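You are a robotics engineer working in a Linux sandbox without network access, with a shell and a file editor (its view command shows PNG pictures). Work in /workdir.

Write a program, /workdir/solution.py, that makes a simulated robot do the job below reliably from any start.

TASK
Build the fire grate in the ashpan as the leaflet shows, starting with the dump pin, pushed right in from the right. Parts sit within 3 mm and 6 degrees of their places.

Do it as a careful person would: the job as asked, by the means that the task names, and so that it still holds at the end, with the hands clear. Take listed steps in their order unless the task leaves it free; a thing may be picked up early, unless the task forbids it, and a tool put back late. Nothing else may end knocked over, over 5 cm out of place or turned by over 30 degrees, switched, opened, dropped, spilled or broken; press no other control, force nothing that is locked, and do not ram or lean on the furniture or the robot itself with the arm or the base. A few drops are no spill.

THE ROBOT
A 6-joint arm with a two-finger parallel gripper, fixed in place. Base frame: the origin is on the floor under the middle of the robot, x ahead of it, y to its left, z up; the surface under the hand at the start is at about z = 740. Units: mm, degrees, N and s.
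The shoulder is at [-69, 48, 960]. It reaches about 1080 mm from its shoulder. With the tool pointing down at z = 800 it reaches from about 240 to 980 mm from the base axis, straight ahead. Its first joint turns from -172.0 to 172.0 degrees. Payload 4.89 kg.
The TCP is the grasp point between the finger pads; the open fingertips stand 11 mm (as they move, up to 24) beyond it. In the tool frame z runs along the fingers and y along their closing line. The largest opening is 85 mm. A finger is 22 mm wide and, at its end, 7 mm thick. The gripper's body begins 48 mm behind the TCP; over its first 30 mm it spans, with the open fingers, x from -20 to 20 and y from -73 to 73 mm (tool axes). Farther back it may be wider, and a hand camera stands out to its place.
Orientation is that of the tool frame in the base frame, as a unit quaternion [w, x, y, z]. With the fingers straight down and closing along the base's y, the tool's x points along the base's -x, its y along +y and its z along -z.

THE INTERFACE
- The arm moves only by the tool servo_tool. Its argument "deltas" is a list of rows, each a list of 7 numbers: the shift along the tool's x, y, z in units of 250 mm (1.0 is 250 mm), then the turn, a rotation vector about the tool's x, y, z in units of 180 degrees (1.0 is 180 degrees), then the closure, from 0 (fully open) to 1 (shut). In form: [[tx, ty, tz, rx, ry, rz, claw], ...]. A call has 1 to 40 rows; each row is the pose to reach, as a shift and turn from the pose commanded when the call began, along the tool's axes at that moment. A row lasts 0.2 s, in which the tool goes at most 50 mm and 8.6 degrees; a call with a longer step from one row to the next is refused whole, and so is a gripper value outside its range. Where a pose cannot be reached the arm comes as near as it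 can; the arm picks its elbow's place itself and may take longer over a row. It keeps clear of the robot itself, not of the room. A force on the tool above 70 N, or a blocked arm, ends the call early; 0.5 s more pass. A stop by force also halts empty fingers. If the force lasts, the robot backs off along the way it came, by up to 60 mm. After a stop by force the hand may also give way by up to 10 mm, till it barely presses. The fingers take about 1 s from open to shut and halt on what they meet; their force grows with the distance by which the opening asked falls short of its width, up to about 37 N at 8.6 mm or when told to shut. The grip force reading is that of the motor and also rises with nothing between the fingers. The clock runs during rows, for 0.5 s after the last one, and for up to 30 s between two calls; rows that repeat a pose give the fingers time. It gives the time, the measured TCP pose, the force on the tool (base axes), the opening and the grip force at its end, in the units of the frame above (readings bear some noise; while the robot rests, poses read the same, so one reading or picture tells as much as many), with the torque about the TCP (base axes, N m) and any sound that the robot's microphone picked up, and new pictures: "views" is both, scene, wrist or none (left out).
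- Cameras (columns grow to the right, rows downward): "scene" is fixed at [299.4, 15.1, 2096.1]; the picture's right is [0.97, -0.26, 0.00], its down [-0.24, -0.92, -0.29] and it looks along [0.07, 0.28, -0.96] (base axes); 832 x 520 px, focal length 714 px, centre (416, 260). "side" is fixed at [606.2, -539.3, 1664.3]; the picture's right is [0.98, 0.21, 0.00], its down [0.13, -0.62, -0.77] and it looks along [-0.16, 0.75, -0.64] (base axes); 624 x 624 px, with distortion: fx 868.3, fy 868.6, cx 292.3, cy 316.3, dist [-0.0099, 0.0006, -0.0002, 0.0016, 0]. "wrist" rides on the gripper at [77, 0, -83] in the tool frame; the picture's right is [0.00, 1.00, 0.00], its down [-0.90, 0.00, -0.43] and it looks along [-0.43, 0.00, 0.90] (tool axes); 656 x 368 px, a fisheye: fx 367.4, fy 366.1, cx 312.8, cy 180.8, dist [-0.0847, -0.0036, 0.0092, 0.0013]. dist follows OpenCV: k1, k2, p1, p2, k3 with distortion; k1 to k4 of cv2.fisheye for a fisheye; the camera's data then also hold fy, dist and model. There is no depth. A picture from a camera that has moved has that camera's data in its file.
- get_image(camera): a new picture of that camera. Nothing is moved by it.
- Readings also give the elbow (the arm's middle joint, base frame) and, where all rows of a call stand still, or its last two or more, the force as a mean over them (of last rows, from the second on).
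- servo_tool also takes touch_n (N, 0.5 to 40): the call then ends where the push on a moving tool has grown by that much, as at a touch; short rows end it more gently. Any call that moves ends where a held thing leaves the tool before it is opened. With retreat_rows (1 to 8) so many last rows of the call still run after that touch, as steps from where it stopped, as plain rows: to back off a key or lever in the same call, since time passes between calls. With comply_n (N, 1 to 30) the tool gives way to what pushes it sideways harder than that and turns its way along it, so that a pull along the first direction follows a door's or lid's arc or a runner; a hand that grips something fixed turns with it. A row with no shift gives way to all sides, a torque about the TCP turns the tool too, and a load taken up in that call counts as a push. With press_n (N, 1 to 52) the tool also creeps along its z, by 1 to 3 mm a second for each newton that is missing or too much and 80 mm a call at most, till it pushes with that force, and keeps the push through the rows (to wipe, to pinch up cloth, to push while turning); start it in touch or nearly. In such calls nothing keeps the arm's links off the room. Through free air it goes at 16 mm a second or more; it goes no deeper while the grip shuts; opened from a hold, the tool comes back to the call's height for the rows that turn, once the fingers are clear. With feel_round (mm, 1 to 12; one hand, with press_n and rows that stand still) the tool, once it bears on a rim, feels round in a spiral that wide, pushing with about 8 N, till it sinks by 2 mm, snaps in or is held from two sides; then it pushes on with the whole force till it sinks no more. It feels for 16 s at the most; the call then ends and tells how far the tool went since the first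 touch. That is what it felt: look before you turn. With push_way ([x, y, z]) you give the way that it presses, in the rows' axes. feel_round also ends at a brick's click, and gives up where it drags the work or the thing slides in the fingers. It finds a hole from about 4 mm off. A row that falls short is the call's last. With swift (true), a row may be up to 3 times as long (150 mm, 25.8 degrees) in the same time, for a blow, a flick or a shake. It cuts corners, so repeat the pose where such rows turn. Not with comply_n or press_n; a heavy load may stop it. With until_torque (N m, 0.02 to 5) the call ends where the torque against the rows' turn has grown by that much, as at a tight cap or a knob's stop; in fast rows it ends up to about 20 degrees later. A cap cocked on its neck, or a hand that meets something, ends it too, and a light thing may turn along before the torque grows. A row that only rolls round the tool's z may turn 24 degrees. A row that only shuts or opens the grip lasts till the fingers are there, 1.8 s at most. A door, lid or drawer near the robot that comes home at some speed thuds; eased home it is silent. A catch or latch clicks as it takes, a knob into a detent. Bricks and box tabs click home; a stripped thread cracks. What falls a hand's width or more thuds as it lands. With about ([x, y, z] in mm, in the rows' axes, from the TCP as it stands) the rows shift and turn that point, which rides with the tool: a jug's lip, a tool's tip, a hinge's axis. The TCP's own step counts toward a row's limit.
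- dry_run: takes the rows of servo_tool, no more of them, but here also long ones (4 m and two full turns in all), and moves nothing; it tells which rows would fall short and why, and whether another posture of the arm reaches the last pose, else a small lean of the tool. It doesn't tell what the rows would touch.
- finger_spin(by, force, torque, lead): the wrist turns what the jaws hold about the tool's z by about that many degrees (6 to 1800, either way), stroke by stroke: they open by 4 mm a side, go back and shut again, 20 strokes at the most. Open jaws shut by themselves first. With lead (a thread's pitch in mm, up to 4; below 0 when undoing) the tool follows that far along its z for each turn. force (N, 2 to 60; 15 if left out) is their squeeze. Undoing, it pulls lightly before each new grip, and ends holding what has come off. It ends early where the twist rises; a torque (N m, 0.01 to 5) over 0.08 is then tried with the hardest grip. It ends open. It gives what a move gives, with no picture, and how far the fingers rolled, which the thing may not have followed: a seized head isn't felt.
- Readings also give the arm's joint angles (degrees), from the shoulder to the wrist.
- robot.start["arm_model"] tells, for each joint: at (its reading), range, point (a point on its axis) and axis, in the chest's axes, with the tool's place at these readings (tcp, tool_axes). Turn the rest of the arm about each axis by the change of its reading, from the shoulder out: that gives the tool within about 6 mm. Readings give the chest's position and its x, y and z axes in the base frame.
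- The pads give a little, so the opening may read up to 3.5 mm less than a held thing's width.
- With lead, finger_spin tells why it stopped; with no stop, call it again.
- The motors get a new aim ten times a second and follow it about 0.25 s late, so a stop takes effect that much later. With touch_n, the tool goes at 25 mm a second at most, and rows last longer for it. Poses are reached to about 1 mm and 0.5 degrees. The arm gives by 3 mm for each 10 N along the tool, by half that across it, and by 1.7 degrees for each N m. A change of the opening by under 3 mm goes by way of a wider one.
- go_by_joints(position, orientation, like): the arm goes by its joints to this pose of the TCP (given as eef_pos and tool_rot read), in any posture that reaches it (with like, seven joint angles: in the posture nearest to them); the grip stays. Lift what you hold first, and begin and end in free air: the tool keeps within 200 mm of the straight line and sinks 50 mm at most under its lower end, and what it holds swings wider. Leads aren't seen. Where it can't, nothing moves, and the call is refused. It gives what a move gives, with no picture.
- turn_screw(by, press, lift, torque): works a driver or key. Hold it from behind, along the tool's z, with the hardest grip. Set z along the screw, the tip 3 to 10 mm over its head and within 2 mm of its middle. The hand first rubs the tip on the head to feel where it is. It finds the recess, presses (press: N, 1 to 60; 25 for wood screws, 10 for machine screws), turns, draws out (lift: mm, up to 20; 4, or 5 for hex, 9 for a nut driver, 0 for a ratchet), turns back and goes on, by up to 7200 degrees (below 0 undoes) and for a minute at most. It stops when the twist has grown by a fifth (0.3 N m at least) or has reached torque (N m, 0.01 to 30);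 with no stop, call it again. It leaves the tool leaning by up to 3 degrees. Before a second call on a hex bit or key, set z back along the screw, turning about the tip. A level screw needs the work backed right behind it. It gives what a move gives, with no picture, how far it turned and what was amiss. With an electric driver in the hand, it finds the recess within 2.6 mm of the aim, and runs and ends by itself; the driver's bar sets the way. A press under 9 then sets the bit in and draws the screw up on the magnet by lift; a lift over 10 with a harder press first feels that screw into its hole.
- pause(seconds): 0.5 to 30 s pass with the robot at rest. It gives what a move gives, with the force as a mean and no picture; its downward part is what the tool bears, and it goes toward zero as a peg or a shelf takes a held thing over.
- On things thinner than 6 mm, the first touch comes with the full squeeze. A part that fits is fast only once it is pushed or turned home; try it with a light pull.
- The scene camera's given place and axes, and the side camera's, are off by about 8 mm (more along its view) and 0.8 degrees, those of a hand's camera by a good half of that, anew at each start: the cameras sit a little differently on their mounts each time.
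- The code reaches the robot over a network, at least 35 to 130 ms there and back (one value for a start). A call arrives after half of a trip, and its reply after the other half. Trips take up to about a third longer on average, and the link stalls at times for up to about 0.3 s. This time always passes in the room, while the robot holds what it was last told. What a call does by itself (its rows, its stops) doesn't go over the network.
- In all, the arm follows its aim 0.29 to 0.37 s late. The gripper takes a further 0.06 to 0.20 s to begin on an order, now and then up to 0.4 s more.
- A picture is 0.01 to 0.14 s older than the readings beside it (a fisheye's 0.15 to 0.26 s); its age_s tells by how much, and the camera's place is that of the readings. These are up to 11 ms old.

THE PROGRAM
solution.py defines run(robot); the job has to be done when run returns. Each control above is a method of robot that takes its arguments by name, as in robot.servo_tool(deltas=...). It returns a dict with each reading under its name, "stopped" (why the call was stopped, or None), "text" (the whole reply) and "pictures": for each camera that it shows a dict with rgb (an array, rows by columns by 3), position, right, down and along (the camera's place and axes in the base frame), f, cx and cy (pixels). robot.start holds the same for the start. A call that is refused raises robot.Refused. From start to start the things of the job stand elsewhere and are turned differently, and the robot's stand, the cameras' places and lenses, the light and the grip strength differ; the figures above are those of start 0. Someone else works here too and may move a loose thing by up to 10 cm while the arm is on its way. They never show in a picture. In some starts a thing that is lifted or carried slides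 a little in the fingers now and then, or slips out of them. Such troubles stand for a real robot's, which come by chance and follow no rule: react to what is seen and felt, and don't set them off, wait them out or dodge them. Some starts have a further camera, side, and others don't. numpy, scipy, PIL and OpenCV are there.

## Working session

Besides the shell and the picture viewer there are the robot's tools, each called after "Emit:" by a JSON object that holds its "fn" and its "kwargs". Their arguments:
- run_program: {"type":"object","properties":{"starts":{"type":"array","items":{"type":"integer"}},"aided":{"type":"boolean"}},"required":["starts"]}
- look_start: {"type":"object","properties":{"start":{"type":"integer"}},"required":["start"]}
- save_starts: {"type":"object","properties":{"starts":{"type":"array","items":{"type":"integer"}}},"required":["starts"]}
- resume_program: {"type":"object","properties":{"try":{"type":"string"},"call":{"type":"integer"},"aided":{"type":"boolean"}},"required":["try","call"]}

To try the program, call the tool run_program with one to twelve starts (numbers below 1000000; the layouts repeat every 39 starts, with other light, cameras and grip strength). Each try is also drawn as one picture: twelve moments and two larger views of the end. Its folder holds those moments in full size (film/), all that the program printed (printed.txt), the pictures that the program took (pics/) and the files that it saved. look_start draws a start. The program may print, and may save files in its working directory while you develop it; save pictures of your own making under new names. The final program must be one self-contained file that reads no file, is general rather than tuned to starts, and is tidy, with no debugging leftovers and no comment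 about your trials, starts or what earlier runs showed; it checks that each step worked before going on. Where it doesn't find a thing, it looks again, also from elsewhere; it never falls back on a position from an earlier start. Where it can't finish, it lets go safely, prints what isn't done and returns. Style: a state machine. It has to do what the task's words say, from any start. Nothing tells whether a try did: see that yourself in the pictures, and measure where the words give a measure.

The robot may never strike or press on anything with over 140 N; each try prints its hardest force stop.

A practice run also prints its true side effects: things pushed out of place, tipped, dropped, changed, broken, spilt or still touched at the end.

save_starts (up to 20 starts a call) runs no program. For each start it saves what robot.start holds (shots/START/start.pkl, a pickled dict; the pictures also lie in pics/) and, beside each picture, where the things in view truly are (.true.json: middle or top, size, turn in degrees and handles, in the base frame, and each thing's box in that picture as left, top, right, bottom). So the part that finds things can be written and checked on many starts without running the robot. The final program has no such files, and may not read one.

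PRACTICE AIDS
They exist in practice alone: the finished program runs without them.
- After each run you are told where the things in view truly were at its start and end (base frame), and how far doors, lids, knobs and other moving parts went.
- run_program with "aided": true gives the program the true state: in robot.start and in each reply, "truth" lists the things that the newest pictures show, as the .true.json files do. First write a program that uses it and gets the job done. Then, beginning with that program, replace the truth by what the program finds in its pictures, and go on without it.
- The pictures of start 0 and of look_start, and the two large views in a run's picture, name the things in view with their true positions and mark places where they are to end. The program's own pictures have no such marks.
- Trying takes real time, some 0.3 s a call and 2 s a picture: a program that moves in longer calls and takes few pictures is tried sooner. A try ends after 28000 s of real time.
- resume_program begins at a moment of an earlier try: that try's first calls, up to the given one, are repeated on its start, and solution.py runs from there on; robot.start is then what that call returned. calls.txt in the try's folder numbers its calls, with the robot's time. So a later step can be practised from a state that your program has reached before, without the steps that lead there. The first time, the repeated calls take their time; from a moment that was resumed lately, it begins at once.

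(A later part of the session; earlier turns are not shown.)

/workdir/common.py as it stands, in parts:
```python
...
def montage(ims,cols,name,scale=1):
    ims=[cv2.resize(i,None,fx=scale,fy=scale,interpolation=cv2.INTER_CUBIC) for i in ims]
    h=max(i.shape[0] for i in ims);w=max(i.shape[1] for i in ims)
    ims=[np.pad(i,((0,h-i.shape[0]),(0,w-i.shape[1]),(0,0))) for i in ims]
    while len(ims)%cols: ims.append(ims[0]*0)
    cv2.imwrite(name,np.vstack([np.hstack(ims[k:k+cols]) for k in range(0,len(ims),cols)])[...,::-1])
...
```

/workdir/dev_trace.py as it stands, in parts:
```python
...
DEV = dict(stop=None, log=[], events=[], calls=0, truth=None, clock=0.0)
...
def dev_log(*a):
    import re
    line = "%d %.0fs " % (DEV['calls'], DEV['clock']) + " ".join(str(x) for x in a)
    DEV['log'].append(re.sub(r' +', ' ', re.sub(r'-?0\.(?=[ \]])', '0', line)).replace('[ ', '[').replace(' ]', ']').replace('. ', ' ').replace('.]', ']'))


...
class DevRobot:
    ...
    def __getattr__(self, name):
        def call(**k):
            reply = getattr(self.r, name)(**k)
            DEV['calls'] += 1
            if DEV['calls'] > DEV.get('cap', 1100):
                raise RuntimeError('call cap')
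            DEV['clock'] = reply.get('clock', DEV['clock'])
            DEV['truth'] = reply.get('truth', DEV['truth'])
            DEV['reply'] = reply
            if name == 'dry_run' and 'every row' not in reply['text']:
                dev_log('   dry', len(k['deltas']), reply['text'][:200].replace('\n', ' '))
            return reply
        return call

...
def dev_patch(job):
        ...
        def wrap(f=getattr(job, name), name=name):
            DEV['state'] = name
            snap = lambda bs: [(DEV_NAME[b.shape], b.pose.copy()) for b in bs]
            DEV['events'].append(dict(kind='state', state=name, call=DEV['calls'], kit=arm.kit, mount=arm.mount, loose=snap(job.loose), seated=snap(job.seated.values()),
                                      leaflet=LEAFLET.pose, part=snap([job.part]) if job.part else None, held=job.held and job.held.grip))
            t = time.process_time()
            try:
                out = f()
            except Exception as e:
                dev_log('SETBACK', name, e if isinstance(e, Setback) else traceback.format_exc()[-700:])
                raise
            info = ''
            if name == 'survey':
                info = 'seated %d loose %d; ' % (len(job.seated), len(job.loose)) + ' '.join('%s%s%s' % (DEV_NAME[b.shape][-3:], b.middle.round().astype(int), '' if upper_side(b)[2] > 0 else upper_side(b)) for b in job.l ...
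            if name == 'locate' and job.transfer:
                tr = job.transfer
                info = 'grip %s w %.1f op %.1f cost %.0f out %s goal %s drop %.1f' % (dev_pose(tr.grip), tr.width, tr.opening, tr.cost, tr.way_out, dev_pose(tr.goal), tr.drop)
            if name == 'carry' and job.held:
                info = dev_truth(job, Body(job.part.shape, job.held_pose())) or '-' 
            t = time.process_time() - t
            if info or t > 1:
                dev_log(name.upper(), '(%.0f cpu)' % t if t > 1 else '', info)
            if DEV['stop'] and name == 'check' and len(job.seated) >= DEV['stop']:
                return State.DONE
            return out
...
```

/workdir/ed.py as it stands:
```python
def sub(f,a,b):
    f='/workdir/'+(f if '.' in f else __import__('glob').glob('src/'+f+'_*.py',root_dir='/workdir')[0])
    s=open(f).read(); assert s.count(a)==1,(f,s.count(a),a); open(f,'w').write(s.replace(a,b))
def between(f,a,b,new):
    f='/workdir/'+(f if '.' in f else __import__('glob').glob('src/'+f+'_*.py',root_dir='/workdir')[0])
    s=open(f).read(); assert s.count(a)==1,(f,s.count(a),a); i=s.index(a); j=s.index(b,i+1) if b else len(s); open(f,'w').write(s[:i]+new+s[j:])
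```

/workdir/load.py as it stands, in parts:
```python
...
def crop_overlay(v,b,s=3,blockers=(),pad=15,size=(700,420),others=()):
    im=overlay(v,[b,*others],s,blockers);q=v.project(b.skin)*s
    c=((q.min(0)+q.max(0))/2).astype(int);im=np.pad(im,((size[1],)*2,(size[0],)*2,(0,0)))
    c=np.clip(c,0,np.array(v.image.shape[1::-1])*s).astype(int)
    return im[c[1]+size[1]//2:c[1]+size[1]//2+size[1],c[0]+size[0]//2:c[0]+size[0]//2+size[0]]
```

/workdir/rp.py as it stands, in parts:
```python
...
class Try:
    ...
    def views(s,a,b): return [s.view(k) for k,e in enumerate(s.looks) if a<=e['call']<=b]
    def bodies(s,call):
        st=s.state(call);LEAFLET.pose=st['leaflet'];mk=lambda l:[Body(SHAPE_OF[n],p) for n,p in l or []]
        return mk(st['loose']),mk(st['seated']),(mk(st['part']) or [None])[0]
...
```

```bash
cd /workdir && for s in 123 47 64 72; do echo == $s; grep -B4 -A0 "SETBACK" runs/021_start$s/trace.txt | cut -c1-190 ; done; grep -h " cal " runs/021*/trace.txt | cut -c1-150
```

```text
== 123
322 502s inspect grey fire bar q 0.85 [-3.2 124 3.5][90 0 1] moved [0.3 -0.2 0.1 -0.1 0 0.2] T-est [-0.1 0.2 -0.5] yaw 0 tilt 90
325 502s LOCATE (5 cpu) grip [79.6 23 17][90 0 -40] w 22.0 op 26.0 cost 231 out [0 0 0] goal [-20 -176 3.5][90 0 0] drop 0.0
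329 516s T grasp [-47.6 -3 72.2] 90 z 28 op 0.1
329 516s move [77.8 108.1 27.7][180 40 1] F [0.4 -0.2 1.5] op 0.1 STOP stopped in row 2: the held thing left the tool; the commanded pose is now the measured one
329 516s SETBACK grasp the fingers do not hold the part
--
371 554s CHOOSE (6 cpu) 
377 567s inspect grey fire bar q 0.90 [-7.1 123.9 3.5][90 0 8] moved [0.1 -0.5 -0.2 -0.5 0.2 -0.2] T-est [0.1 0.1 -0.5] yaw 0 tilt 90
381 567s LOCATE (6 cpu) grip [76 25.6 17][-90 0 160] w 22.0 op 36.0 cost 169 out [-35.9 40.4 1.5] goal [-43 164.3 3.5][90 0 8] drop 0.0
388 589s T grasp [62.8 4.9 51.6] 90 z 30 op 0.0
388 589s SETBACK grasp the fingers do not hold the part
--
444 656s T grasp [-53.4 -3.1 47.7] 90 z 30 op 21.9
445 658s T grasp [-48.4 -3.2 57.9] 92 z 54 op 21.9
446 660s T carry [5.9 -15.8 113.7] 180 z 123 op 0.2
446 660s move [59.4 93.7 122.7][-180 20 9] F [0.7 -0.5 2.3] op 0.2 STOP stopped in row 5: the held thing left the tool; the commanded pose is now the measured one
446 660s SETBACK carry the part has slipped out
== 47
137 170s LOCATE grip [6 0 37][180 0 180] w 6.0 op 20.0 cost 8 out [0 0 0] goal [0 45 30][0 0 0] drop 0.0
141 179s T grasp [5.6 -0.3 25.8] 8 z 44 op 6.3
142 181s T grasp [5.9 0 25] 11 z 52 op 6.2
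142 181s feel 15 [194.9 70.9 52.4][168 -1 -180] F [-1.1 -2.8 14.6] op 6.2 STOP 
142 181s SETBACK grasp the part is caught, or has slipped out
== 64
252 351s T grasp [0.2 0.3 21.9] 0 z 36 op 7.0
253 354s T grasp [0.8 0.5 22.2] 0 z 60 op 7.0
254 356s T carry [104.4 17 112.1] 8 z 130 op 0.1
254 356s move [-252.4 -38.4 130.1][180 0 -117] F [2.4 1.3 0.9] op 0.1 STOP stopped in row 8: the held thing left the tool; the commanded pose is now the measured one
254 356s SETBACK carry the part has slipped out
--
312 418s T grasp [-0.6 -0.2 21.8] 0 z 36 op 6.5
313 421s T grasp [-1.3 0.4 21.9] 0 z 61 op 6.5
314 423s T carry [93.2 7.1 115] 8 z 133 op 0.1
314 423s move [-267.1 -43.8 133.2][180 0 -116] F [1.4 0.8 0] op 0.1 STOP stopped in row 8: the held thing left the tool; the commanded pose is now the measured one
314 423s SETBACK carry the part has slipped out
--
451 611s confirm grey fire bar q 0.93 [18.8 -0.3 39.5][0 0 90] moved [-0.3 -0.2 -0.5 0.5 -0.1 -0.3] T-est [0.5 0.3 0.5] yaw 0 tilt 0
458 620s inspect grey fire bar q 0.82 [-404.6 -95.2 3.5][90 0 90] moved [0.7 1.5 -0.2 2.3 -0.1 0] T-est [-0.2 0.5 -0.5] yaw 9 tilt 90
460 620s LOCATE grip [0 21.2 14][-90 0 -180] w 28.0 op 42.0 cost 80 out [0 0 0] goal [170 -94.5 25.5][90 0 0] drop 0.0
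469 636s T grasp [-81.6 57.9 21.3] 90 z 25 op 0.0
469 636s SETBACK grasp the fingers do not hold the part
--
699 935s inspect dump pin q 0.62 [58.4 -45.4 26.9][0 0 0] moved [-4.9 -0.4 -0.1 -0.1 0.4 0] T-est [5.7 0.1 -0.3] yaw -0 tilt 0
699 935s confirm toothed bearer q 0.50 [-0.4 45.1 29.4][0 0 0] moved [-0.4 0.1 -0.6 0.2 0 0.2] T-est [0.8 -0.5 0.6] yaw -0 tilt 0
699 935s inspect red damper q 0.54 [0.5 -79.3 7.8][0 0 0] moved [0.5 0.1 -0.2 0.3 -0.2 -0.5] T-est [-0.8 0.1 0.2] yaw 0 tilt 0
699 935s confirm red damper q 0.54 [0.3 -79.3 7.9][0 0 0] moved [0.3 0.1 -0.1 0.3 0 -0.4] T-est [-0.6 0.1 0.1] yaw 0 tilt 0
699 935s SETBACK verify a part has left its place
== 72
107 153s T grasp [30.9 -0.7 24.5] 2 z 44 op 5.9
108 156s T grasp [30 -0.3 23.9] 2 z 69 op 5.9
109 159s T carry [28.6 88.3 85] 0 z 128 op 0.1
109 159s move [-29 42.9 128][180 0 0] F [-0.1 -1.1 0.3] op 0.1 STOP stopped in row 8: the held thing left the tool; the commanded pose is now the measured one
109 159s SETBACK carry the part has slipped out
--
404 564s T insert [-0.8 -0.5 28.7] 1 z 109 op 6.8
405 567s T insert [-0.4 0.3 28.4] 1 z 93 op 6.8
413 573s inspect grey fire bar q 0.76 [17.2 -2.2 45.2][2 6 89] moved [-2.2 1.4 5.2 1.6 6.2 -1.5] T-est [0 1.8 -0.1] yaw -1 tilt 6
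413 573s confirm grey fire bar q 0.76 [17.2 -2.2 45.2][2 6 89] moved [-2.2 1.4 5.2 1.6 6.2 -1.5] T-est [0 1.8 -0.1] yaw -1 tilt 6
413 573s SETBACK check the fire bar in notch 6 is not in its place
--
463 628s LOCATE grip [0 0 43][180 0 180] w 7.0 op 21.0 cost 14 out [0 0 0] goal [18.6 0 40][0 0 90] drop 10.0
471 645s T grasp [-0.5 0.6 29.1] 1 z 43 op 6.8
472 648s T grasp [0.5 -4.2 64.9] 90 z 68 op 0.1
472 648s feel 15 [-376.9 -91.3 67.9][180 0 -79] F [0.1 0.6 0.2] op 0.1 STOP 
472 648s SETBACK grasp the part is caught, or has slipped out
40 33s cal 0.71 0.71 0.71 0.71 0.71 0.71 0.71 0.71 0.50 0.71 [-4.9 -1 0 0 0 -2] [-2 -6.4 4.6 0.2 0.3 -0.2]
40 32s cal 0.72 0.56 0.72 0.72 0.39 0.72 0.54 0.43 0.72 0.72 [-2.6 20.1 0 0 0 -1] [-4.2 4 5.5 0 -0.5 -0.2]
45 36s cal 0.69 0.51 0.69 0.56 0.42 0.55 0.69 0.48 0.69 0.69 [5.1 9 0 0 0 0.1] [1.1 -3.4 -0.1 -0.2 0.1 -0.2]
40 32s cal 0.70 0.56 0.70 0.40 0.36 0.65 0.68 0.57 0.70 0.70 [15.5 28.2 0 0 0 -1] [2.2 -2.3 3.1 0.2 0 -0.2]
40 33s cal 0.64 0.64 0.64 0.64 0.64 0.64 0.60 0.52 0.42 0.64 [-17.7 -4.8 0 0 0 -1] [-0.3 -0.3 -2.3 0.4 -0.1 0.3]
40 35s cal 0.69 0.70 0.70 0.69 0.69 0.70 0.70 0.70 0.69 0.70 [-3.9 -1.3 0 0 0 -1] [-0.8 1.1 -0.3 -0.7 0.1 0.1]
40 32s cal 0.65 0.65 0.45 0.65 0.65 0.41 0.65 0.65 0.45 0.65 [-0.6 -15.2 0 0 0 -1.1] [-1.1 -0.6 12.5 -0.2 0.4 0.1]
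40 34s cal 0.70 0.69 0.69 0.69 0.69 0.70 0.69 0.69 0.69 0.70 [-2.7 -0.4 0 0 0 -1] [-1.2 -0.5 -6.8 0.5 0 0.3]
40 37s cal 0.72 0.45 0.72 0.71 0.43 0.72 0.72 0.46 0.72 0.72 [0.8 14.7 0 0 0 -1] [-2.2 2.5 -6.4 -0.2 -0.2 0.1]
40 36s cal 0.72 0.72 0.41 0.72 0.72 0.41 0.59 0.61 0.41 0.72 [-10.7 -8.1 0 0 0 1] [0.9 -0.2 4.9 -0.1 0.8 0.3]
```

```bash
cd /workdir && cat > t_a.py <<'E'
from rp import *
T=Try('021_start77');loose,seated,part=T.bodies(292)
vs=T.views(287,292)+T.views(245,286)[-3:]
print(len(vs),part.pose)
montage([crop_overlay(v,part,3,size=(500,380)) for v in vs[:4]],4,'o.png',0.9)
E
python3 t_a.py; grep -v "     T " runs/021_start145/trace.txt | cut -c1-210 | sed -n 1,75p
```

```text
5 [[  1.    -0.03   0.07 179.66]
 [  0.07   0.06  -1.   114.3 ]
 [  0.03   1.     0.06  15.75]
 [  0.     0.     0.     1.  ]]
35 31s dry 5 would fall short: row 1, 2, 3, 4, 5 (row 1: the arm would meet the robot's body; short by 24.0 mm and 1.0 degrees; another posture of the arm reaches the last pose)
36 31s dry 5 would fall short: row 1, 2, 3, 4, 5 (row 1: the arm would meet the robot's body; short by 20.0 mm and 3.0 degrees; another posture of the arm reaches the last pose)
37 31s dry 5 would fall short: row 1, 2, 3, 4, 5 (row 1: the arm would meet the robot's body; short by 16.0 mm and 1.0 degrees; another posture of the arm reaches the last pose)
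38 31s dry 4 would fall short: row 1, 2, 3, 4 (row 1: the arm would meet the robot's body; short by 18.0 mm and 2.0 degrees; another posture of the arm reaches the last pose)
39 31s dry 5 would fall short: row 1, 2, 3, 4, 5 (row 1: the arm would meet the robot's body; short by 24.0 mm and 3.0 degrees; another posture of the arm reaches the last pose)
45 36s cal 0.69 0.51 0.69 0.56 0.42 0.55 0.69 0.48 0.69 0.69 [5.1 9 0 0 0 0.1] [1.1 -3.4 -0.1 -0.2 0.1 -0.2]
45 36s SURVEY (12 cpu) seated 0 loose 13; bar[-280 -35 29] bar[-190 -35 29] bar[-160 -35 24] per[185 115 39] rer[185 75 19] rer[185 30 19] bar[-47 -112 14] bar[-376 66 15] bar[-160 -169 14] pin[293 -107 6] bar[
51 55s inspect dump pin q 0.88 [268.8 -55 8.1][0 -2 115] moved [-0.4 0.4 -0.2 0 -0.1 0.1] T-est [-0.6 1.6 0] yaw -0 tilt 2
52 55s dry 30 would fall short: row 6, 7, 13, 14 (row 6: the arm would meet the robot's body; short by 9.0 mm and 6.0 degrees; another posture of the arm reaches the last pose)
53 55s dry 34 would fall short: row 12, 13, 17, 18, 19, 20 (row 12: the arm would meet the robot's body; short by 4.0 mm and 17.0 degrees; another posture of the arm reaches the last pose)
54 55s dry 28 would fall short: row 24, 25, 26, 27 (row 24: the arm would meet the robot's body; short by 2.0 mm and 6.0 degrees; another posture of the arm reaches the last pose)
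55 55s dry 34 would fall short: row 31, 32, 33, 34 (row 31: the arm would meet the robot's body; short by 3.0 mm and 16.0 degrees; another posture of the arm reaches the last pose)
56 55s dry 28 would fall short: row 22, 23, 24, 25, 26, 27, 28 (row 22: the arm would meet the robot's body; short by 1.0 mm and 4.0 degrees; no clear posture reaches the last pose from here; it does with the t
57 55s dry 34 would fall short: row 29, 30, 31, 32, 33, 34 (row 29: the arm would meet the robot's body; short by 2.0 mm and 14.0 degrees; no clear posture reaches the last pose from here; it does with the tool
58 55s dry 25 would fall short: row 6, 7, 13, 14, 15, 16, 17, 18, 19, 20, 21, 22, 23, 24, 25 (row 6: the arm would meet the robot's body; short by 9.0 mm and 6.0 degrees; no clear posture reaches the last pose 
59 55s dry 31 would fall short: row 6, 7, 13, 14, 15, 16, 17, 18, 19, 20, 21, 22, 23, 24, 25, 26, 27, 28, 29, 30, 31 (row 6: the arm would meet the robot's body; short by 9.0 mm and 6.0 degrees; no clear postur
60 55s dry 25 would fall short: row 6, 7, 13, 14, 15, 16, 17, 18, 19, 20, 21, 22, 23, 24, 25 (row 6: the arm would meet the robot's body; short by 9.0 mm and 6.0 degrees; no clear posture reaches the last pose 
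61 55s dry 31 would fall short: row 6, 7, 13, 14, 15, 16, 17, 18, 19, 20, 21, 22, 23, 24, 25, 26, 27, 28, 29, 30, 31 (row 6: the arm would meet the robot's body; short by 9.0 mm and 6.0 degrees; no clear postur
62 55s dry 25 would fall short: row 6, 7, 13, 14, 15, 16, 17, 18, 19, 20, 21, 22, 23, 24, 25 (row 6: the arm would meet the robot's body; short by 9.0 mm and 6.0 degrees; no clear posture reaches the last pose 
63 55s dry 31 would fall short: row 6, 7, 13, 14, 15, 16, 17, 18, 19, 20, 21, 22, 23, 24, 25, 26, 27, 28, 29, 30, 31 (row 6: the arm would meet the robot's body; short by 9.0 mm and 6.0 degrees; no clear postur
64 55s dry 31 would fall short: row 6, 7, 13, 14, 15, 16, 17, 18, 19, 20, 21, 22, 23, 24, 25, 26, 27, 28, 29, 30, 31 (row 6: the arm would meet the robot's body; short by 9.0 mm and 6.0 degrees; no clear postur
65 55s dry 31 would fall short: row 6, 7, 13, 14, 15, 16, 17, 18, 19, 20, 21, 22, 23, 24, 25, 26, 27, 28, 29, 30, 31 (row 6: the arm would meet the robot's body; short by 9.0 mm and 6.0 degrees; no clear postur
66 55s dry 25 would fall short: row 6, 7, 13, 14, 15, 16, 17, 18, 19, 20, 21, 22, 23, 24, 25 (row 6: the arm would meet the robot's body; short by 9.0 mm and 6.0 degrees; no clear posture reaches the last pose 
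67 55s dry 37 would fall short: row 6, 7, 13, 14, 15, 16, 17, 18, 19, 20, 21, 22, 23, 24, 25, 26, 27, 28, 29, 30, 31, 32, 33, 34, 35, 36, 37 (row 6: the arm would meet the robot's body; short by 9.0 mm and 6.0 
68 55s dry 31 would fall short: row 6, 7, 13, 14, 15, 16, 17, 18, 19, 20, 21, 22, 23, 24, 25, 26, 27, 28, 29, 30, 31 (row 6: the arm would meet the robot's body; short by 9.0 mm and 6.0 degrees; no clear postur
69 55s dry 25 would fall short: row 6, 7, 13, 14, 15, 16, 17, 18, 19, 20, 21, 22, 23, 24, 25 (row 6: the arm would meet the robot's body; short by 9.0 mm and 6.0 degrees; no clear posture reaches the last pose 
70 55s dry 37 would fall short: row 6, 7, 13, 14, 15, 16, 17, 18, 19, 20, 21, 22, 23, 24, 25, 26, 27, 28, 29, 30, 31, 32, 33, 34, 35, 36, 37 (row 6: the arm would meet the robot's body; short by 9.0 mm and 6.0 
71 55s dry 37 would fall short: row 6, 7, 13, 14, 15, 16, 17, 18, 19, 20, 21, 22, 23, 24, 25, 26, 27, 28, 29, 30, 31, 32, 33, 34, 35, 36, 37 (row 6: the arm would meet the robot's body; short by 9.0 mm and 6.0 
72 55s dry 31 would fall short: row 6, 7, 13, 14, 15, 16, 17, 18, 19, 20, 21, 22, 23, 24, 25, 26, 27, 28, 29, 30, 31 (row 6: the arm would meet the robot's body; short by 9.0 mm and 6.0 degrees; no clear postur
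73 55s dry 25 would fall short: row 6, 7, 13, 14, 15, 16, 17, 18, 19, 20, 21, 22, 23, 24, 25 (row 6: the arm would meet the robot's body; short by 9.0 mm and 6.0 degrees; another posture of the arm reaches the 
74 55s dry 25 would fall short: row 6, 7, 13, 14, 15, 16, 17, 18, 19, 20, 21, 22, 23, 24 (row 6: the arm would meet the robot's body; short by 9.0 mm and 6.0 degrees; another posture of the arm reaches the last
75 55s dry 37 would fall short: row 6, 7, 13, 14, 15, 16, 17, 18, 19, 20, 21, 22, 23, 24, 25, 26, 27, 28, 29, 30, 31, 32, 33, 34, 35, 36, 37 (row 6: the arm would meet the robot's body; short by 9.0 mm and 6.0 
76 55s dry 25 would fall short: row 6, 7, 13 (row 6: the arm would meet the robot's body; short by 9.0 mm and 6.0 degrees; another posture of the arm reaches the last pose)
77 55s dry 25 would fall short: row 6, 7, 13 (row 6: the arm would meet the robot's body; short by 9.0 mm and 6.0 degrees; another posture of the arm reaches the last pose)
78 55s dry 35 would fall short: row 12, 13, 17, 18, 19, 20, 21, 22, 23, 24, 25, 26, 27, 28, 29, 30, 31, 32, 33, 34, 35 (row 12: the arm would meet the robot's body; short by 4.0 mm and 17.0 degrees; no clear po
79 55s dry 35 would fall short: row 12, 13, 17, 18, 19, 20, 21, 22, 23, 24, 25, 26, 27, 28, 29, 30, 31, 32, 33, 34, 35 (row 12: the arm would meet the robot's body; short by 4.0 mm and 17.0 degrees; no clear po
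80 55s dry 37 would fall short: row 12, 13, 17, 18, 19, 20, 21, 22, 23, 24, 25, 26, 27, 28, 29, 30, 31, 32, 33, 34, 35, 36, 37 (row 12: the arm would meet the robot's body; short by 4.0 mm and 17.0 degrees; no 
81 55s dry 35 would fall short: row 12, 13, 17, 18, 19, 20, 21, 22, 23, 24, 25, 26, 27, 28, 29, 30, 31, 32, 33, 34, 35 (row 12: the arm would meet the robot's body; short by 4.0 mm and 17.0 degrees; no clear po
82 55s dry 35 would fall short: row 12, 13, 17, 18, 19, 20, 21, 22, 23, 24, 25, 26, 27, 28, 29, 30, 31, 32, 33, 34, 35 (row 12: the arm would meet the robot's body; short by 4.0 mm and 17.0 degrees; no clear po
83 55s dry 35 would fall short: row 12, 13, 17, 18, 19, 20, 21, 22, 23, 24, 25, 26, 27, 28, 29, 30, 31, 32, 33, 34, 35 (row 12: the arm would meet the robot's body; short by 4.0 mm and 17.0 degrees; no clear po
84 55s dry 40 would fall short: row 15, 16, 17, 18, 21, 22, 23, 24, 25, 26, 27, 28, 29, 30, 31, 32, 33, 34, 35, 36, 37, 38, 39, 40 (row 15: the arm would meet the robot's body; short by 3.0 mm and 10.0 degrees;
85 55s dry 35 would fall short: row 12, 13, 17, 18, 19, 20, 21, 22, 23, 24, 25, 26, 27, 28, 29, 30, 31, 32, 33, 34, 35 (row 12: the arm would meet the robot's body; short by 4.0 mm and 17.0 degrees; no clear po
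86 55s dry 40 would fall short: row 15, 16, 17, 18, 21, 22, 23, 24, 25, 26, 27, 28, 29, 30, 31, 32, 33, 34, 35, 36, 37, 38, 39, 40 (row 15: the arm would meet the robot's body; short by 3.0 mm and 10.0 degrees;
87 55s dry 40 would fall short: row 15, 16, 17, 18, 21, 22, 23, 24, 25, 26, 27, 28, 29, 30, 31, 32, 33, 34, 35, 36, 37, 38, 39, 40 (row 15: the arm would meet the robot's body; short by 3.0 mm and 10.0 degrees;
88 55s dry 35 would fall short: row 12, 13, 17, 18, 19, 20, 21, 22, 23, 24, 25, 26, 27, 28, 29, 30, 31, 32, 33, 34, 35 (row 12: the arm would meet the robot's body; short by 4.0 mm and 17.0 degrees; no clear po
89 55s dry 37 would fall short: row 12, 13, 17, 18, 19, 20, 21, 22, 23, 24, 25, 26, 27, 28, 29, 30, 31, 32, 33, 34, 35, 36, 37 (row 12: the arm would meet the robot's body; short by 4.0 mm and 17.0 degrees; ano
90 55s dry 37 would fall short: row 12, 13, 17, 18, 19, 20, 21, 22, 23, 24, 25, 26, 27, 28, 29, 30, 31, 32, 33, 34, 35, 36, 37 (row 12: the arm would meet the robot's body; short by 4.0 mm and 17.0 degrees; ano
91 55s dry 40 would fall short: row 15, 16, 17, 18, 21, 22, 23, 24, 25, 26, 27, 28, 29, 30, 31, 32, 33, 34, 35, 36, 37, 38, 39, 40 (row 15: the arm would meet the robot's body; short by 3.0 mm and 10.0 degrees;
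92 55s dry 37 would fall short: row 12, 13, 17, 18, 19, 20 (row 12: the arm would meet the robot's body; short by 4.0 mm and 17.0 degrees; another posture of the arm reaches the last pose)
93 55s dry 37 would fall short: row 12, 13, 17, 18, 19 (row 12: the arm would meet the robot's body; short by 4.0 mm and 17.0 degrees; another posture of the arm reaches the last pose)
94 55s dry 25 would fall short: row 4, 5, 6, 7, 8, 9, 10, 11, 12, 13, 14, 15, 16, 17, 18, 19, 20, 21, 22, 23, 24, 25 (row 4: the arm would meet the robot's body; short by 6.0 mm and 7.0 degrees; no clear postur
95 55s dry 31 would fall short: row 4, 5, 6, 7, 8, 9, 10, 11, 12, 13, 14, 15, 16, 17, 18, 19, 20, 21, 22, 23, 24, 25, 26, 27, 28, 29, 30, 31 (row 4: the arm would meet the robot's body; short by 6.0 mm and 7.0 
96 55s dry 25 would fall short: row 4, 5, 6, 7, 8, 9, 10, 11, 12, 13, 14, 15, 16, 17, 18, 19, 20, 21, 22, 23, 24, 25 (row 4: the arm would meet the robot's body; short by 6.0 mm and 7.0 degrees; no clear postur
97 55s dry 31 would fall short: row 4, 5, 6, 7, 8, 9, 10, 11, 12, 13, 14, 15, 16, 17, 18, 19, 20, 21, 22, 23, 24, 25, 26, 27, 28, 29, 30, 31 (row 4: the arm would meet the robot's body; short by 6.0 mm and 7.0 
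98 55s dry 25 would fall short: row 4, 5, 6, 7, 8, 9, 10, 11, 12, 13, 14, 15, 16, 17, 18, 19, 20, 21, 22, 23, 24, 25 (row 4: the arm would meet the robot's body; short by 6.0 mm and 7.0 degrees; no clear postur
99 55s dry 31 would fall short: row 4, 5, 6, 7, 8, 9, 10, 11, 12, 13, 14, 15, 16, 17, 18, 19, 20, 21, 22, 23, 24, 25, 26, 27, 28, 29, 30, 31 (row 4: the arm would meet the robot's body; short by 6.0 mm and 7.0 
100 55s dry 31 would fall short: row 4, 5, 6, 7, 8, 9, 10, 11, 12, 13, 14, 15, 16, 17, 18, 19, 20, 21, 22, 23, 24, 25, 26, 27, 28, 29, 30, 31 (row 4: the arm would meet the robot's body; short by 6.0 mm and 7.0
101 55s dry 31 would fall short: row 4, 5, 6, 7, 8, 9, 10, 11, 12, 13, 14, 15, 16, 17, 18, 19, 20, 21, 22, 23, 24, 25, 26, 27, 28, 29, 30, 31 (row 4: the arm would meet the robot's body; short by 6.0 mm and 7.0
102 55s dry 25 would fall short: row 4, 5, 6, 7, 8, 9, 10, 11, 12, 13, 14, 15, 16, 17, 18, 19, 20, 21, 22, 23, 24, 25 (row 4: the arm would meet the robot's body; short by 6.0 mm and 7.0 degrees; no clear postu
103 55s dry 37 would fall short: row 4, 5, 6, 7, 8, 9, 10, 11, 12, 13, 14, 15, 16, 17, 18, 19, 20, 21, 22, 23, 24, 25, 26, 27, 28, 29, 30, 31, 32, 33, 34, 35, 36, 37 (row 4: the arm would meet the robot's body;
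104 55s dry 31 would fall short: row 4, 5, 6, 7, 8, 9, 10, 11, 12, 13, 14, 15, 16, 17, 18, 19, 20, 21, 22, 23, 24, 25, 26, 27, 28, 29, 30, 31 (row 4: the arm would meet the robot's body; short by 6.0 mm and 7.0
105 55s dry 25 would fall short: row 4, 5, 6, 7, 8, 9, 10, 11, 12, 13, 14, 15, 16, 17, 18, 19, 20, 21, 22, 23, 24, 25 (row 4: the arm would meet the robot's body; short by 6.0 mm and 7.0 degrees; no clear postu
106 55s dry 37 would fall short: row 4, 5, 6, 7, 8, 9, 10, 11, 12, 13, 14, 15, 16, 17, 18, 19, 20, 21, 22, 23, 24, 25, 26, 27, 28, 29, 30, 31, 32, 33, 34, 35, 36, 37 (row 4: the arm would meet the robot's body;
107 55s dry 37 would fall short: row 4, 5, 6, 7, 8, 9, 10, 11, 12, 13, 14, 15, 16, 17, 18, 19, 20, 21, 22, 23, 24, 25, 26, 27, 28, 29, 30, 31, 32, 33, 34, 35, 36, 37 (row 4: the arm would meet the robot's body;
108 55s dry 31 would fall short: row 4, 5, 6, 7, 8, 9, 10, 11, 12, 13, 14, 15, 16, 17, 18, 19, 20, 21, 22, 23, 24, 25, 26, 27, 28, 29, 30, 31 (row 4: the arm would meet the robot's body; short by 6.0 mm and 7.0
109 55s dry 25 would fall short: row 4, 5, 6, 7, 8, 9, 10, 11, 12, 13, 14, 15, 16, 17, 18, 19, 20, 21, 22, 23, 24, 25 (row 4: the arm would meet the robot's body; short by 6.0 mm and 7.0 degrees; another postur
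110 55s dry 25 would fall short: row 4, 5, 6, 7, 8, 9, 10, 11, 12, 13, 14, 15, 16, 17, 18, 19, 20, 21, 22, 23, 24, 25 (row 4: the arm would meet the robot's body; short by 6.0 mm and 7.0 degrees; another postur
111 55s dry 37 would fall short: row 4, 5, 6, 7, 8, 9, 10, 11, 12, 13, 14, 15, 16, 17, 18, 19, 20, 21, 22, 23, 24, 25, 26, 27, 28, 29, 30, 31, 32, 33, 34, 35, 36, 37 (row 4: the arm would meet the robot's body;
112 55s dry 25 would fall short: row 4, 5, 6, 7, 8, 9, 10, 11, 12, 13, 14, 15, 16, 17, 18, 19, 20, 21, 22, 23, 24, 25 (row 4: the arm would meet the robot's body; short by 6.0 mm and 7.0 degrees; another postur
113 55s dry 25 would fall short: row 4, 5, 6, 7, 8, 9, 10, 11, 12, 13, 14, 15, 16, 17, 18, 19, 20, 21, 22, 23, 24, 25 (row 4: the arm would meet the robot's body; short by 6.0 mm and 7.0 degrees; another postur
114 55s dry 23 would fall short: row 14, 15, 16, 17, 18, 19, 20, 21, 22, 23 (row 14: the arm would meet the robot's body; short by 13.0 mm and 6.0 degrees; no clear posture reaches the last pose from here; it d
115 55s dry 29 would fall short: row 14, 15, 16, 17, 18, 19, 20, 21, 22, 23, 24, 25, 26, 27, 28, 29 (row 14: the arm would meet the robot's body; short by 10.0 mm and 5.0 degrees; no clear posture reaches the l
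116 55s dry 23 would fall short: row 14, 15, 16, 17, 18, 19, 20, 21, 22, 23 (row 14: the arm would meet the robot's body; short by 22.0 mm and 8.0 degrees; no clear posture reaches the last pose from here)
117 55s dry 29 would fall short: row 14, 15, 16, 17, 18, 19, 20, 21, 22, 23, 24, 25, 26, 27, 28, 29 (row 14: the arm would meet the robot's body; short by 7.0 mm and 3.0 degrees; no clear posture reaches the la
118 55s dry 23 would fall short: row 14, 15, 16, 17, 18, 19, 20, 21, 22, 23 (row 14: the arm would meet the robot's body; short by 15.0 mm and 6.0 degrees; no clear posture reaches the last pose from here)
```

View /workdir/o.png

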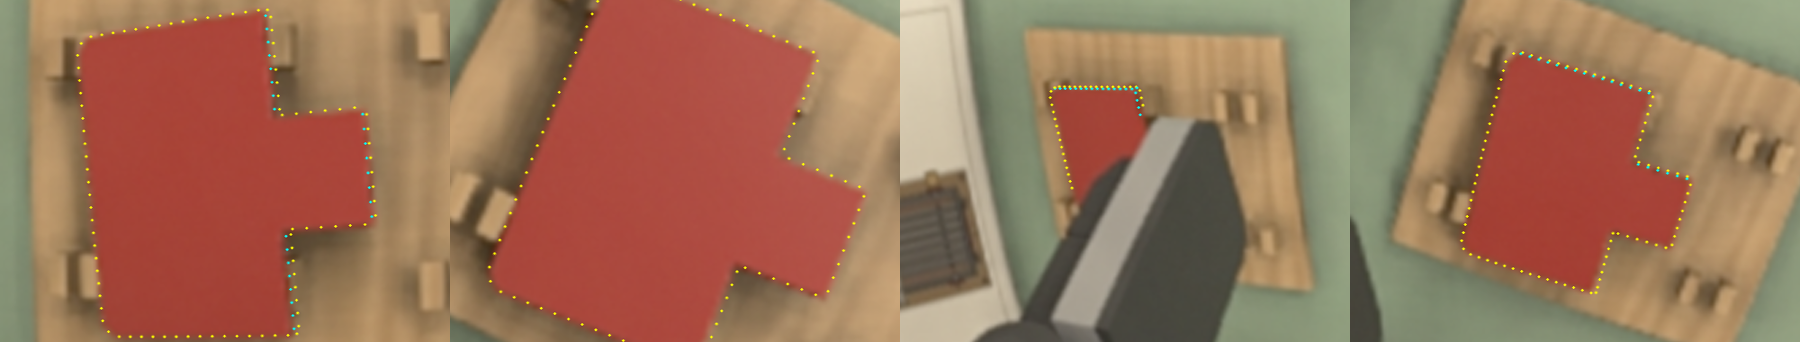

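```bash
cd /workdir && python3 - <<'E'
from ed import *
sub('dev_trace.py','''                dev_log('   dry', len(k['deltas']), reply['text'][:200].replace('\\n', ' '))
''','''                DEV['dry'] = DEV.get('dry', 0) + 1
''')
sub('dev_trace.py','''            if info or t > 1:
''','''            if DEV.get('dry'):
                info += ' dry %d' % DEV.pop('dry')
            if info or t > 1:
''')
sub('dev_trace.py',"DEV.get('cap', 1100)","DEV.get('cap', 2000)")
E
grep -v -e "     T " -e " dry " -e " T insert" -e " T grasp" -e " T carry" -e " T set" -e entry runs/021_start145/trace.txt | cut -c1-175 | sed -n 3,200p | grep -v -e "CARRY T" -e confirm | awk 'NR<62'
```

```text
51 55s inspect dump pin q 0.88 [268.8 -55 8.1][0 -2 115] moved [-0.4 0.4 -0.2 0 -0.1 0.1] T-est [-0.6 1.6 0] yaw -0 tilt 2
129 55s LOCATE (6 cpu) grip [16.9 0 20][180 -14 180] w 16.0 op 30.0 cost 128 out [0 0 0] goal [100.7 -269.3 8][0 0 45] drop 0.0
138 86s feel 6 [112.4 -257.3 29.1][-180 -14 -135] F [-0.5 0.3 0.9] op 15.8 STOP 
147 94s inspect dump pin q 0.84 [101.5 -268.5 8][0 -2 45] moved [1.2 0 0 0.2 -2.4 0] T-est [-0.4 0.1 0.5] yaw -0 tilt 2
148 94s LOCATE grip [14 0 18.1][180 0 180] w 16.0 op 30.0 cost 4 out [0 0 0] goal [63.3 -45 27][0 0 0] drop 0.0
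161 118s feel 6 [208.3 -44.6 45.3][-180 0 180] F [1.7 -0.2 -0.5] op 15.7 STOP 
164 122s feel 6 [208.3 -44.6 46.4][-180 0 180] F [1.2 0.1 -0.5] op 15.7 STOP 
167 126s feel 6 [208.3 -45.3 43.1][180 0 180] F [1 -0.8 -1.1] op 15.7 STOP 
171 131s feel 6 [208.3 -43.5 44.7][-180 0 -180] F [2.4 0.4 -0.8] op 15.7 STOP 
175 137s feel 6 [208.2 -46.2 45][-180 0 180] F [0.5 0.2 -1.4] op 15.7 STOP 
181 152s feel 10 [92.9 -45.1 49.3][-180 0 180] F [-0.3 0.3 -3.1] op 15.7 STOP 
183 155s feel 10 [93 -44.8 49.3][-180 -1 180] F [1.5 0.3 -4.8] op 15.7 STOP 
185 157s feel 10 [91.6 -44.9 50.1][180 1 180] F [0.1 0.2 -3.2] op 15.7 STOP 
187 160s feel 10 [91.6 -44.6 49.4][-180 0 -179] F [1.1 0.2 -0.5] op 15.7 STOP 
189 163s feel 10 [91.3 -45.4 49][-180 0 179] F [1.6 0.2 -0.7] op 15.7 STOP 
191 166s feel 10 [86.3 -44.9 47.9][180 -2 -180] F [0.6 -1.1 -2.8] op 15.7 STOP 
193 169s feel 10 [90.4 -45.2 50.2][-180 3 180] F [1.8 0.6 -3.4] op 15.7 STOP 
193 169s SETBACK insert the pin does not find the second hole
199 184s feel 6 [110.7 -259.3 26.4][-180 0 -135] F [-1.2 0 0.5] op 15.7 STOP 
208 192s inspect dump pin q 0.84 [102.4 -268 8][-1 -2 45] moved [2.2 -0.3 0 -0.5 -2.4 0] T-est [0.6 0.6 0.4] yaw -0 tilt 2
209 192s LOCATE grip [14 0 18.1][180 0 180] w 16.0 op 30.0 cost 4 out [0 0 0] goal [63.3 -45 27][0 0 0] drop 0.0
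224 230s feel 10 [92.7 -44.5 45.3][180 1 -180] F [1 0.7 -0.2] op 0.1 STOP 
239 246s inspect toothed bearer q 0.70 [185.1 30.4 5.7][1 0 0] moved [0.2 0.1 -0.2 1.1 0.1 -0.2] T-est [-0.2 -0.3 0.3] yaw -0 tilt 0
240 246s LOCATE grip [-6 0 31][180 0 0] w 6.0 op 20.0 cost 2 out [0 0 0] goal [0 -45 30][0 0 0] drop 0.0
264 283s CHOOSE (1 cpu) 
270 289s inspect toothed bearer q 0.65 [185 75.1 5.7][1 0 0] moved [0.1 -0.5 -0.2 -0.5 0.3 0] T-est [0.1 -0.2 0.3] yaw -0 tilt 0
271 289s LOCATE grip [-30 0 37][180 0 0] w 6.0 op 20.0 cost 16 out [0 0 0] goal [0 45 30][0 0 0] drop 0.0
302 331s inspect red damper q 0.80 [185.3 120.5 5.1][1 0 0] moved [0.7 -0.4 -0.9 -0.3 -0.5 0] T-est [-0.1 -0.9 1] yaw 0 tilt 0
303 331s LOCATE grip [0 -5.5 75.6][180 0 0] w 14.0 op 28.0 cost 3 out [0 0 0] goal [0 -79.4 8][0 0 0] drop 0.0
322 363s CHOOSE (3 cpu) 
329 376s inspect grey fire bar q 0.90 [-160 -34.6 9.3][0 0 90] moved [0.2 -0.4 -0.8 0 0.2 0] T-est [-0.2 -0.1 0.7] yaw -0 tilt 0
331 376s LOCATE grip [0 0 36][180 0 180] w 7.0 op 21.0 cost 0 out [0 0 0] goal [-31 0 40][0 0 90] drop 0.0
343 404s feel 12 [-30.4 1 87.7][180 0 -90] F [-0.4 -0.2 0.5] op 6.7 STOP 
347 410s feel 12 [-32.2 0.7 87.6][180 0 -90] F [-0.1 0 1] op 6.7 STOP 
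350 415s feel 12 [-30.3 0.3 87.6][180 0 -90] F [-1.1 0.3 0.2] op 6.7 STOP 
353 420s feel 12 [-31.2 1.1 90.3][180 0 -90] F [-0.6 -3 1] op 6.7 STOP 
356 424s feel 12 [-30.9 -0.4 87.1][180 0 -90] F [0.3 0.7 0.9] op 6.7 STOP 
359 429s feel 12 [-33.3 1.6 97.2][180 0 -90] F [0.4 -0.1 0.9] op 6.7 STOP 
362 433s feel 12 [-28.6 1.3 96.9][180 0 -90] F [-0.8 0.6 0.4] op 6.7 STOP 
363 434s SETBACK insert the part does not go into its seat
368 444s feel 6 [-139.4 -230 47.3][-180 0 180] F [-0.4 -0.6 -1.2] op 6.7 STOP 
370 446s CHOOSE (3 cpu) 
376 454s inspect grey fire bar q 0.89 [-139.5 -230.6 0][0 0 0] moved [0.5 -0.6 0 0 0 0] T-est [0 -0.1 0] yaw -0 tilt 0
378 454s LOCATE grip [0 0 36][180 0 180] w 7.0 op 21.0 cost 0 out [0 0 0] goal [-31 0 40][0 0 90] drop 0.0
398 491s CHOOSE (5 cpu) 
406 516s inspect grey fire bar q 0.88 [-376 67.2 0][0 0 106] moved [0.7 0.2 -0.8 0.3 0.4 -0.1] T-est [0 0.4 0] yaw 0 tilt 0
408 516s LOCATE (2 cpu) grip [-2.9 0 38][180 14 180] w 7.0 op 21.0 cost 14 out [0 0 0] goal [-6.2 0 40][0 0 90] drop 0.0
425 551s CHOOSE (4 cpu) 
431 561s inspect grey fire bar q 0.92 [-160.2 -169.2 0][0 0 0] moved [0.2 -0.2 0.1 0 0 0] T-est [-0.2 0.5 0] yaw -0 tilt 0
433 561s LOCATE grip [0 0 36][180 0 180] w 7.0 op 21.0 cost 0 out [0 0 0] goal [31 0 40][0 0 90] drop 0.0
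455 599s CHOOSE (5 cpu) 
462 616s inspect grey fire bar q 1.03 [-408.3 -88.4 0][0 0 82] moved [0.5 1 -0.7 0 -0.4 -0.2] T-est [0.1 0 0] yaw -0 tilt 0
464 616s LOCATE grip [0 0 43][180 0 180] w 7.0 op 21.0 cost 14 out [0 0 0] goal [-18.6 0 40][0 0 90] drop 10.0
481 651s CHOOSE (7 cpu) 
487 663s inspect grey fire bar q 0.94 [-47.2 -112.2 0][0 0 167] moved [0.4 0.1 0 0 0 -0.1] T-est [0 0.3 0] yaw 0 tilt 0
489 663s LOCATE (2 cpu) grip [0 0 43][180 0 0] w 7.0 op 15.0 cost 22 out [0 0 0] goal [18.6 0 40][0 0 -90] drop 10.0
508 698s CHOOSE (10 cpu) 
515 719s inspect grey fire bar q 0.74 [2.7 83.5 9.1][2 -2 -2] moved [0.7 0.4 1.6 2.9 -2.4 0] T-est [0 0.1 -1] yaw -0 tilt 0
520 719s LOCATE (7 cpu) grip [-72 0 46][180 0 0] w 7.0 op 15.0 cost 181 out [0 0 0] goal [-260 -190 0][0 0 0] drop 0.0
527 741s move [-220.3 -71.9 139.9][-179 -1 -1] F [3.3 2.3 -1.8] op 0.1 STOP stopped in row 9: the held thing left the tool; the commanded pose is now the measured one
527 741s SETBACK carry the part has slipped out
```

```bash
cd /workdir && awk '$1>=152 && $1<=196 || $1>=336 && $1<=368' runs/021_start145/trace.txt | grep " T " | awk '{k=$4; if (NR%3==1 || $4!=p) print; p=$4}' | cut -c1-90; grep -v -e " dry " -e " T insert" -e " T set" -e entry runs/021_start145/trace.txt | awk '$1>527' | cut -c1-200 | grep -v -e "CARRY T" -e confirm | head -40
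```

```text
155 106s T grasp [71.4 -0.2 17] 2 z 26 op 15.7
157 112s T carry [71.5 0.1 20.9] 2 z 117 op 15.7
158 114s T insert [71.4 0.3 21] 2 z 44 op 15.7
161 118s T insert [71.6 0.1 21] 2 z 45 op 15.7
164 122s T insert [71.6 0.1 20.1] 2 z 46 op 15.7
167 126s T insert [71.6 -0.3 20.7] 2 z 43 op 15.7
170 130s T insert [70.7 -0.3 20.5] 2 z 45 op 15.7
173 134s T insert [70.7 -0.1 20.3] 2 z 44 op 15.7
176 138s T insert [70.9 -0.2 20.4] 2 z 45 op 15.7
179 141s T insert [70.9 -0.1 19.9] 2 z 49 op 15.7
182 153s T insert [69.2 -0.2 25.5] 5 z 49 op 15.7
185 157s T insert [69.3 -0.3 25.7] 7 z 50 op 15.7
188 161s T insert [69.1 0.1 25.4] 6 z 49 op 15.7
191 166s T insert [68.8 -0.2 24.8] 4 z 48 op 15.7
338 393s T grasp [0.2 0.4 21.3] 0 z 45 op 6.7
340 398s T carry [0.3 0.2 33.3] 0 z 130 op 6.7
341 401s T insert [0.2 0 34.1] 0 z 102 op 6.7
344 406s T insert [0 0.2 33.4] 0 z 101 op 6.7
347 410s T insert [-0.2 -0.1 33.6] 0 z 88 op 6.7
350 415s T insert [0.4 -0.3 33.6] 0 z 88 op 6.7
353 420s T insert [-0.8 -0.2 33.3] 3 z 90 op 6.7
356 424s T insert [-0.5 0.2 33.1] 0 z 87 op 6.7
359 429s T insert [0.6 -0.2 33.2] 1 z 97 op 6.7
362 433s T insert [0.2 -0.5 32.9] 1 z 97 op 6.7
366 441s T carry [0.3 -0.3 33.1] 1 z 129 op 6.7
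367 442s T set_down [0 0.3 33.7] 1 z 48 op 6.7
575 780s SURVEY (4 cpu) seated 9 loose 4; bar[-280 -35 29] bar[-193 -35 29] rch[-158 125 21] bar[-161 -6 24][0 1 0]
575 780s CHOOSE (2 cpu) 
581 790s inspect grey fire bar q 0.78 [-174.6 -3.9 24.4][93 -12 81] moved [-0.1 0.3 0 1.7 0 0] T-est [0.6 0.2 0.5] yaw -81 tilt 92
583 790s LOCATE (1 cpu) grip [18 23 14][90 0 0] w 28.0 op 36.0 cost 100 out [0 0 0] goal [170 -94.5 25.5][90 0 0] drop 0.0
586 798s T grasp [-17.6 0.2 21.9] 92 z 49 op 28.1
587 801s T grasp [-17.8 0.5 21.9] 92 z 74 op 28.1
588 805s T carry [-17.6 -0.2 22.1] 88 z 120 op 28.1
590 809s feel 6 [188.1 -108 47.6][180 0 0] F [0.8 0.1 -0.2] op 28.1 STOP 
598 817s inspect grey fire bar q 0.64 [170.4 -94.8 15.1][58 0 0] moved [0.4 -10.4 0.3 -32.4 0 0] T-est [0.3 -0.6 0.4] yaw -0 tilt 60
637 817s LOCATE (3 cpu) grip [0 21.2 14][90 0 0] w 28.0 op 42.0 cost 80 out [0 0 0] goal [170 -94.5 25.5][90 0 0] drop 0.0
642 833s T grasp [0.4 0.1 21.2] 59 z 41 op 27.9
643 836s T grasp [-0.1 -0.3 21.1] 60 z 65 op 27.9
644 838s T carry [0.6 0.1 21] 92 z 119 op 27.9
648 844s feel 6 [169.8 -108.8 46.9][-180 0 0] F [0.4 -0.2 -2.4] op 27.9 STOP 
656 852s inspect grey fire bar q 0.73 [169.9 -95 15.3][57 0 0] moved [-0.1 -10.2 0.5 -32.8 0 0] T-est [-0.2 -0.5 0.1] yaw -0 tilt 60
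695 852s LOCATE (4 cpu) grip [0 21.2 14][90 0 0] w 28.0 op 42.0 cost 80 out [0 0 0] goal [170 -94.5 25.5][90 0 0] drop 0.0
701 870s T grasp [-0.7 0 20.7] 60 z 40 op 28.0
702 872s T grasp [-0.4 -0.1 20] 60 z 66 op 28.0
703 875s T carry [-0.7 -0.4 20.4] 93 z 118 op 28.0
707 881s feel 6 [170.3 -108.4 46][-180 0 0] F [-0.3 0 -1.4] op 28.0 STOP 
715 889s inspect grey fire bar q 0.75 [170.1 -94.9 15.3][57 0 0] moved [0.1 -10.2 0.4 -32.8 0 0.1] T-est [-0.4 -0.6 0.1] yaw -0 tilt 60
754 889s LOCATE (4 cpu) grip [0 21.2 14][90 0 0] w 28.0 op 42.0 cost 80 out [0 0 0] goal [170 -94.5 25.5][90 0 0] drop 0.0
757 903s T grasp [-0.3 -0.1 21.7] 60 z 41 op 28.2
758 906s T grasp [-0.3 0 21.4] 60 z 66 op 28.2
759 908s T carry [-0.5 -0.6 21.1] 92 z 119 op 28.2
761 912s feel 6 [169.9 -108.5 47.7][180 0 0] F [0.1 -0.6 -1.2] op 28.2 STOP 
769 920s inspect grey fire bar q 0.66 [169.8 -94.7 15.1][57 0 0] moved [-0.2 -10.4 0.2 -32.7 0.1 0] T-est [-0.1 -0.7 0.3] yaw -0 tilt 60
808 920s LOCATE (3 cpu) grip [0 21.2 14][90 0 0] w 28.0 op 42.0 cost 80 out [0 0 0] goal [170 -94.5 25.5][90 0 0] drop 0.0
814 937s T grasp [-0.2 -0.2 21] 60 z 41 op 28.1
815 939s T grasp [0.9 13.8 73.7] 90 z 57 op 0.2
815 939s feel 15 [169.8 -94.7 57.5][147 0 0] F [0.6 0 0] op 0.2 STOP 
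815 939s SETBACK grasp the part is caught, or has slipped out
873 979s SURVEY (3 cpu) seated 9 loose 4; bar[-280 -35 28] bar[-193 -35 29] rch[-158 125 21] bar[171 -147 3][0 -1 0]
879 988s inspect grey fire bar q 1.01 [170.8 -160.5 3.5][-90 0 1] moved [-0.6 -0.4 0.5 0.7 0.1 -0.3] T-est [0.1 0.3 -0.5] yaw -0 tilt 90
880 988s LOCATE grip [0 -21.2 14][-90 0 0] w 28.0 op 36.0 cost 95 out [0 0 0] goal [170 -94.5 25.5][-90 0 -180] drop 0.0
883 997s T grasp [0 -0.1 20.7] 90 z 25 op 28.0
884 1000s T grasp [-0.2 -0.5 21.1] 90 z 49 op 28.0
885 1005s T carry [-0.3 4.6 110.6] 90 z 119 op 0.0
885 1005s move [170 -113.8 118.6][180 0 -155] F [0 -0.8 -0.3] op 0.0 STOP stopped in row 23: the held thing left the tool; the commanded pose is now the measured one
885 1005s SETBACK carry the part has slipped out
```

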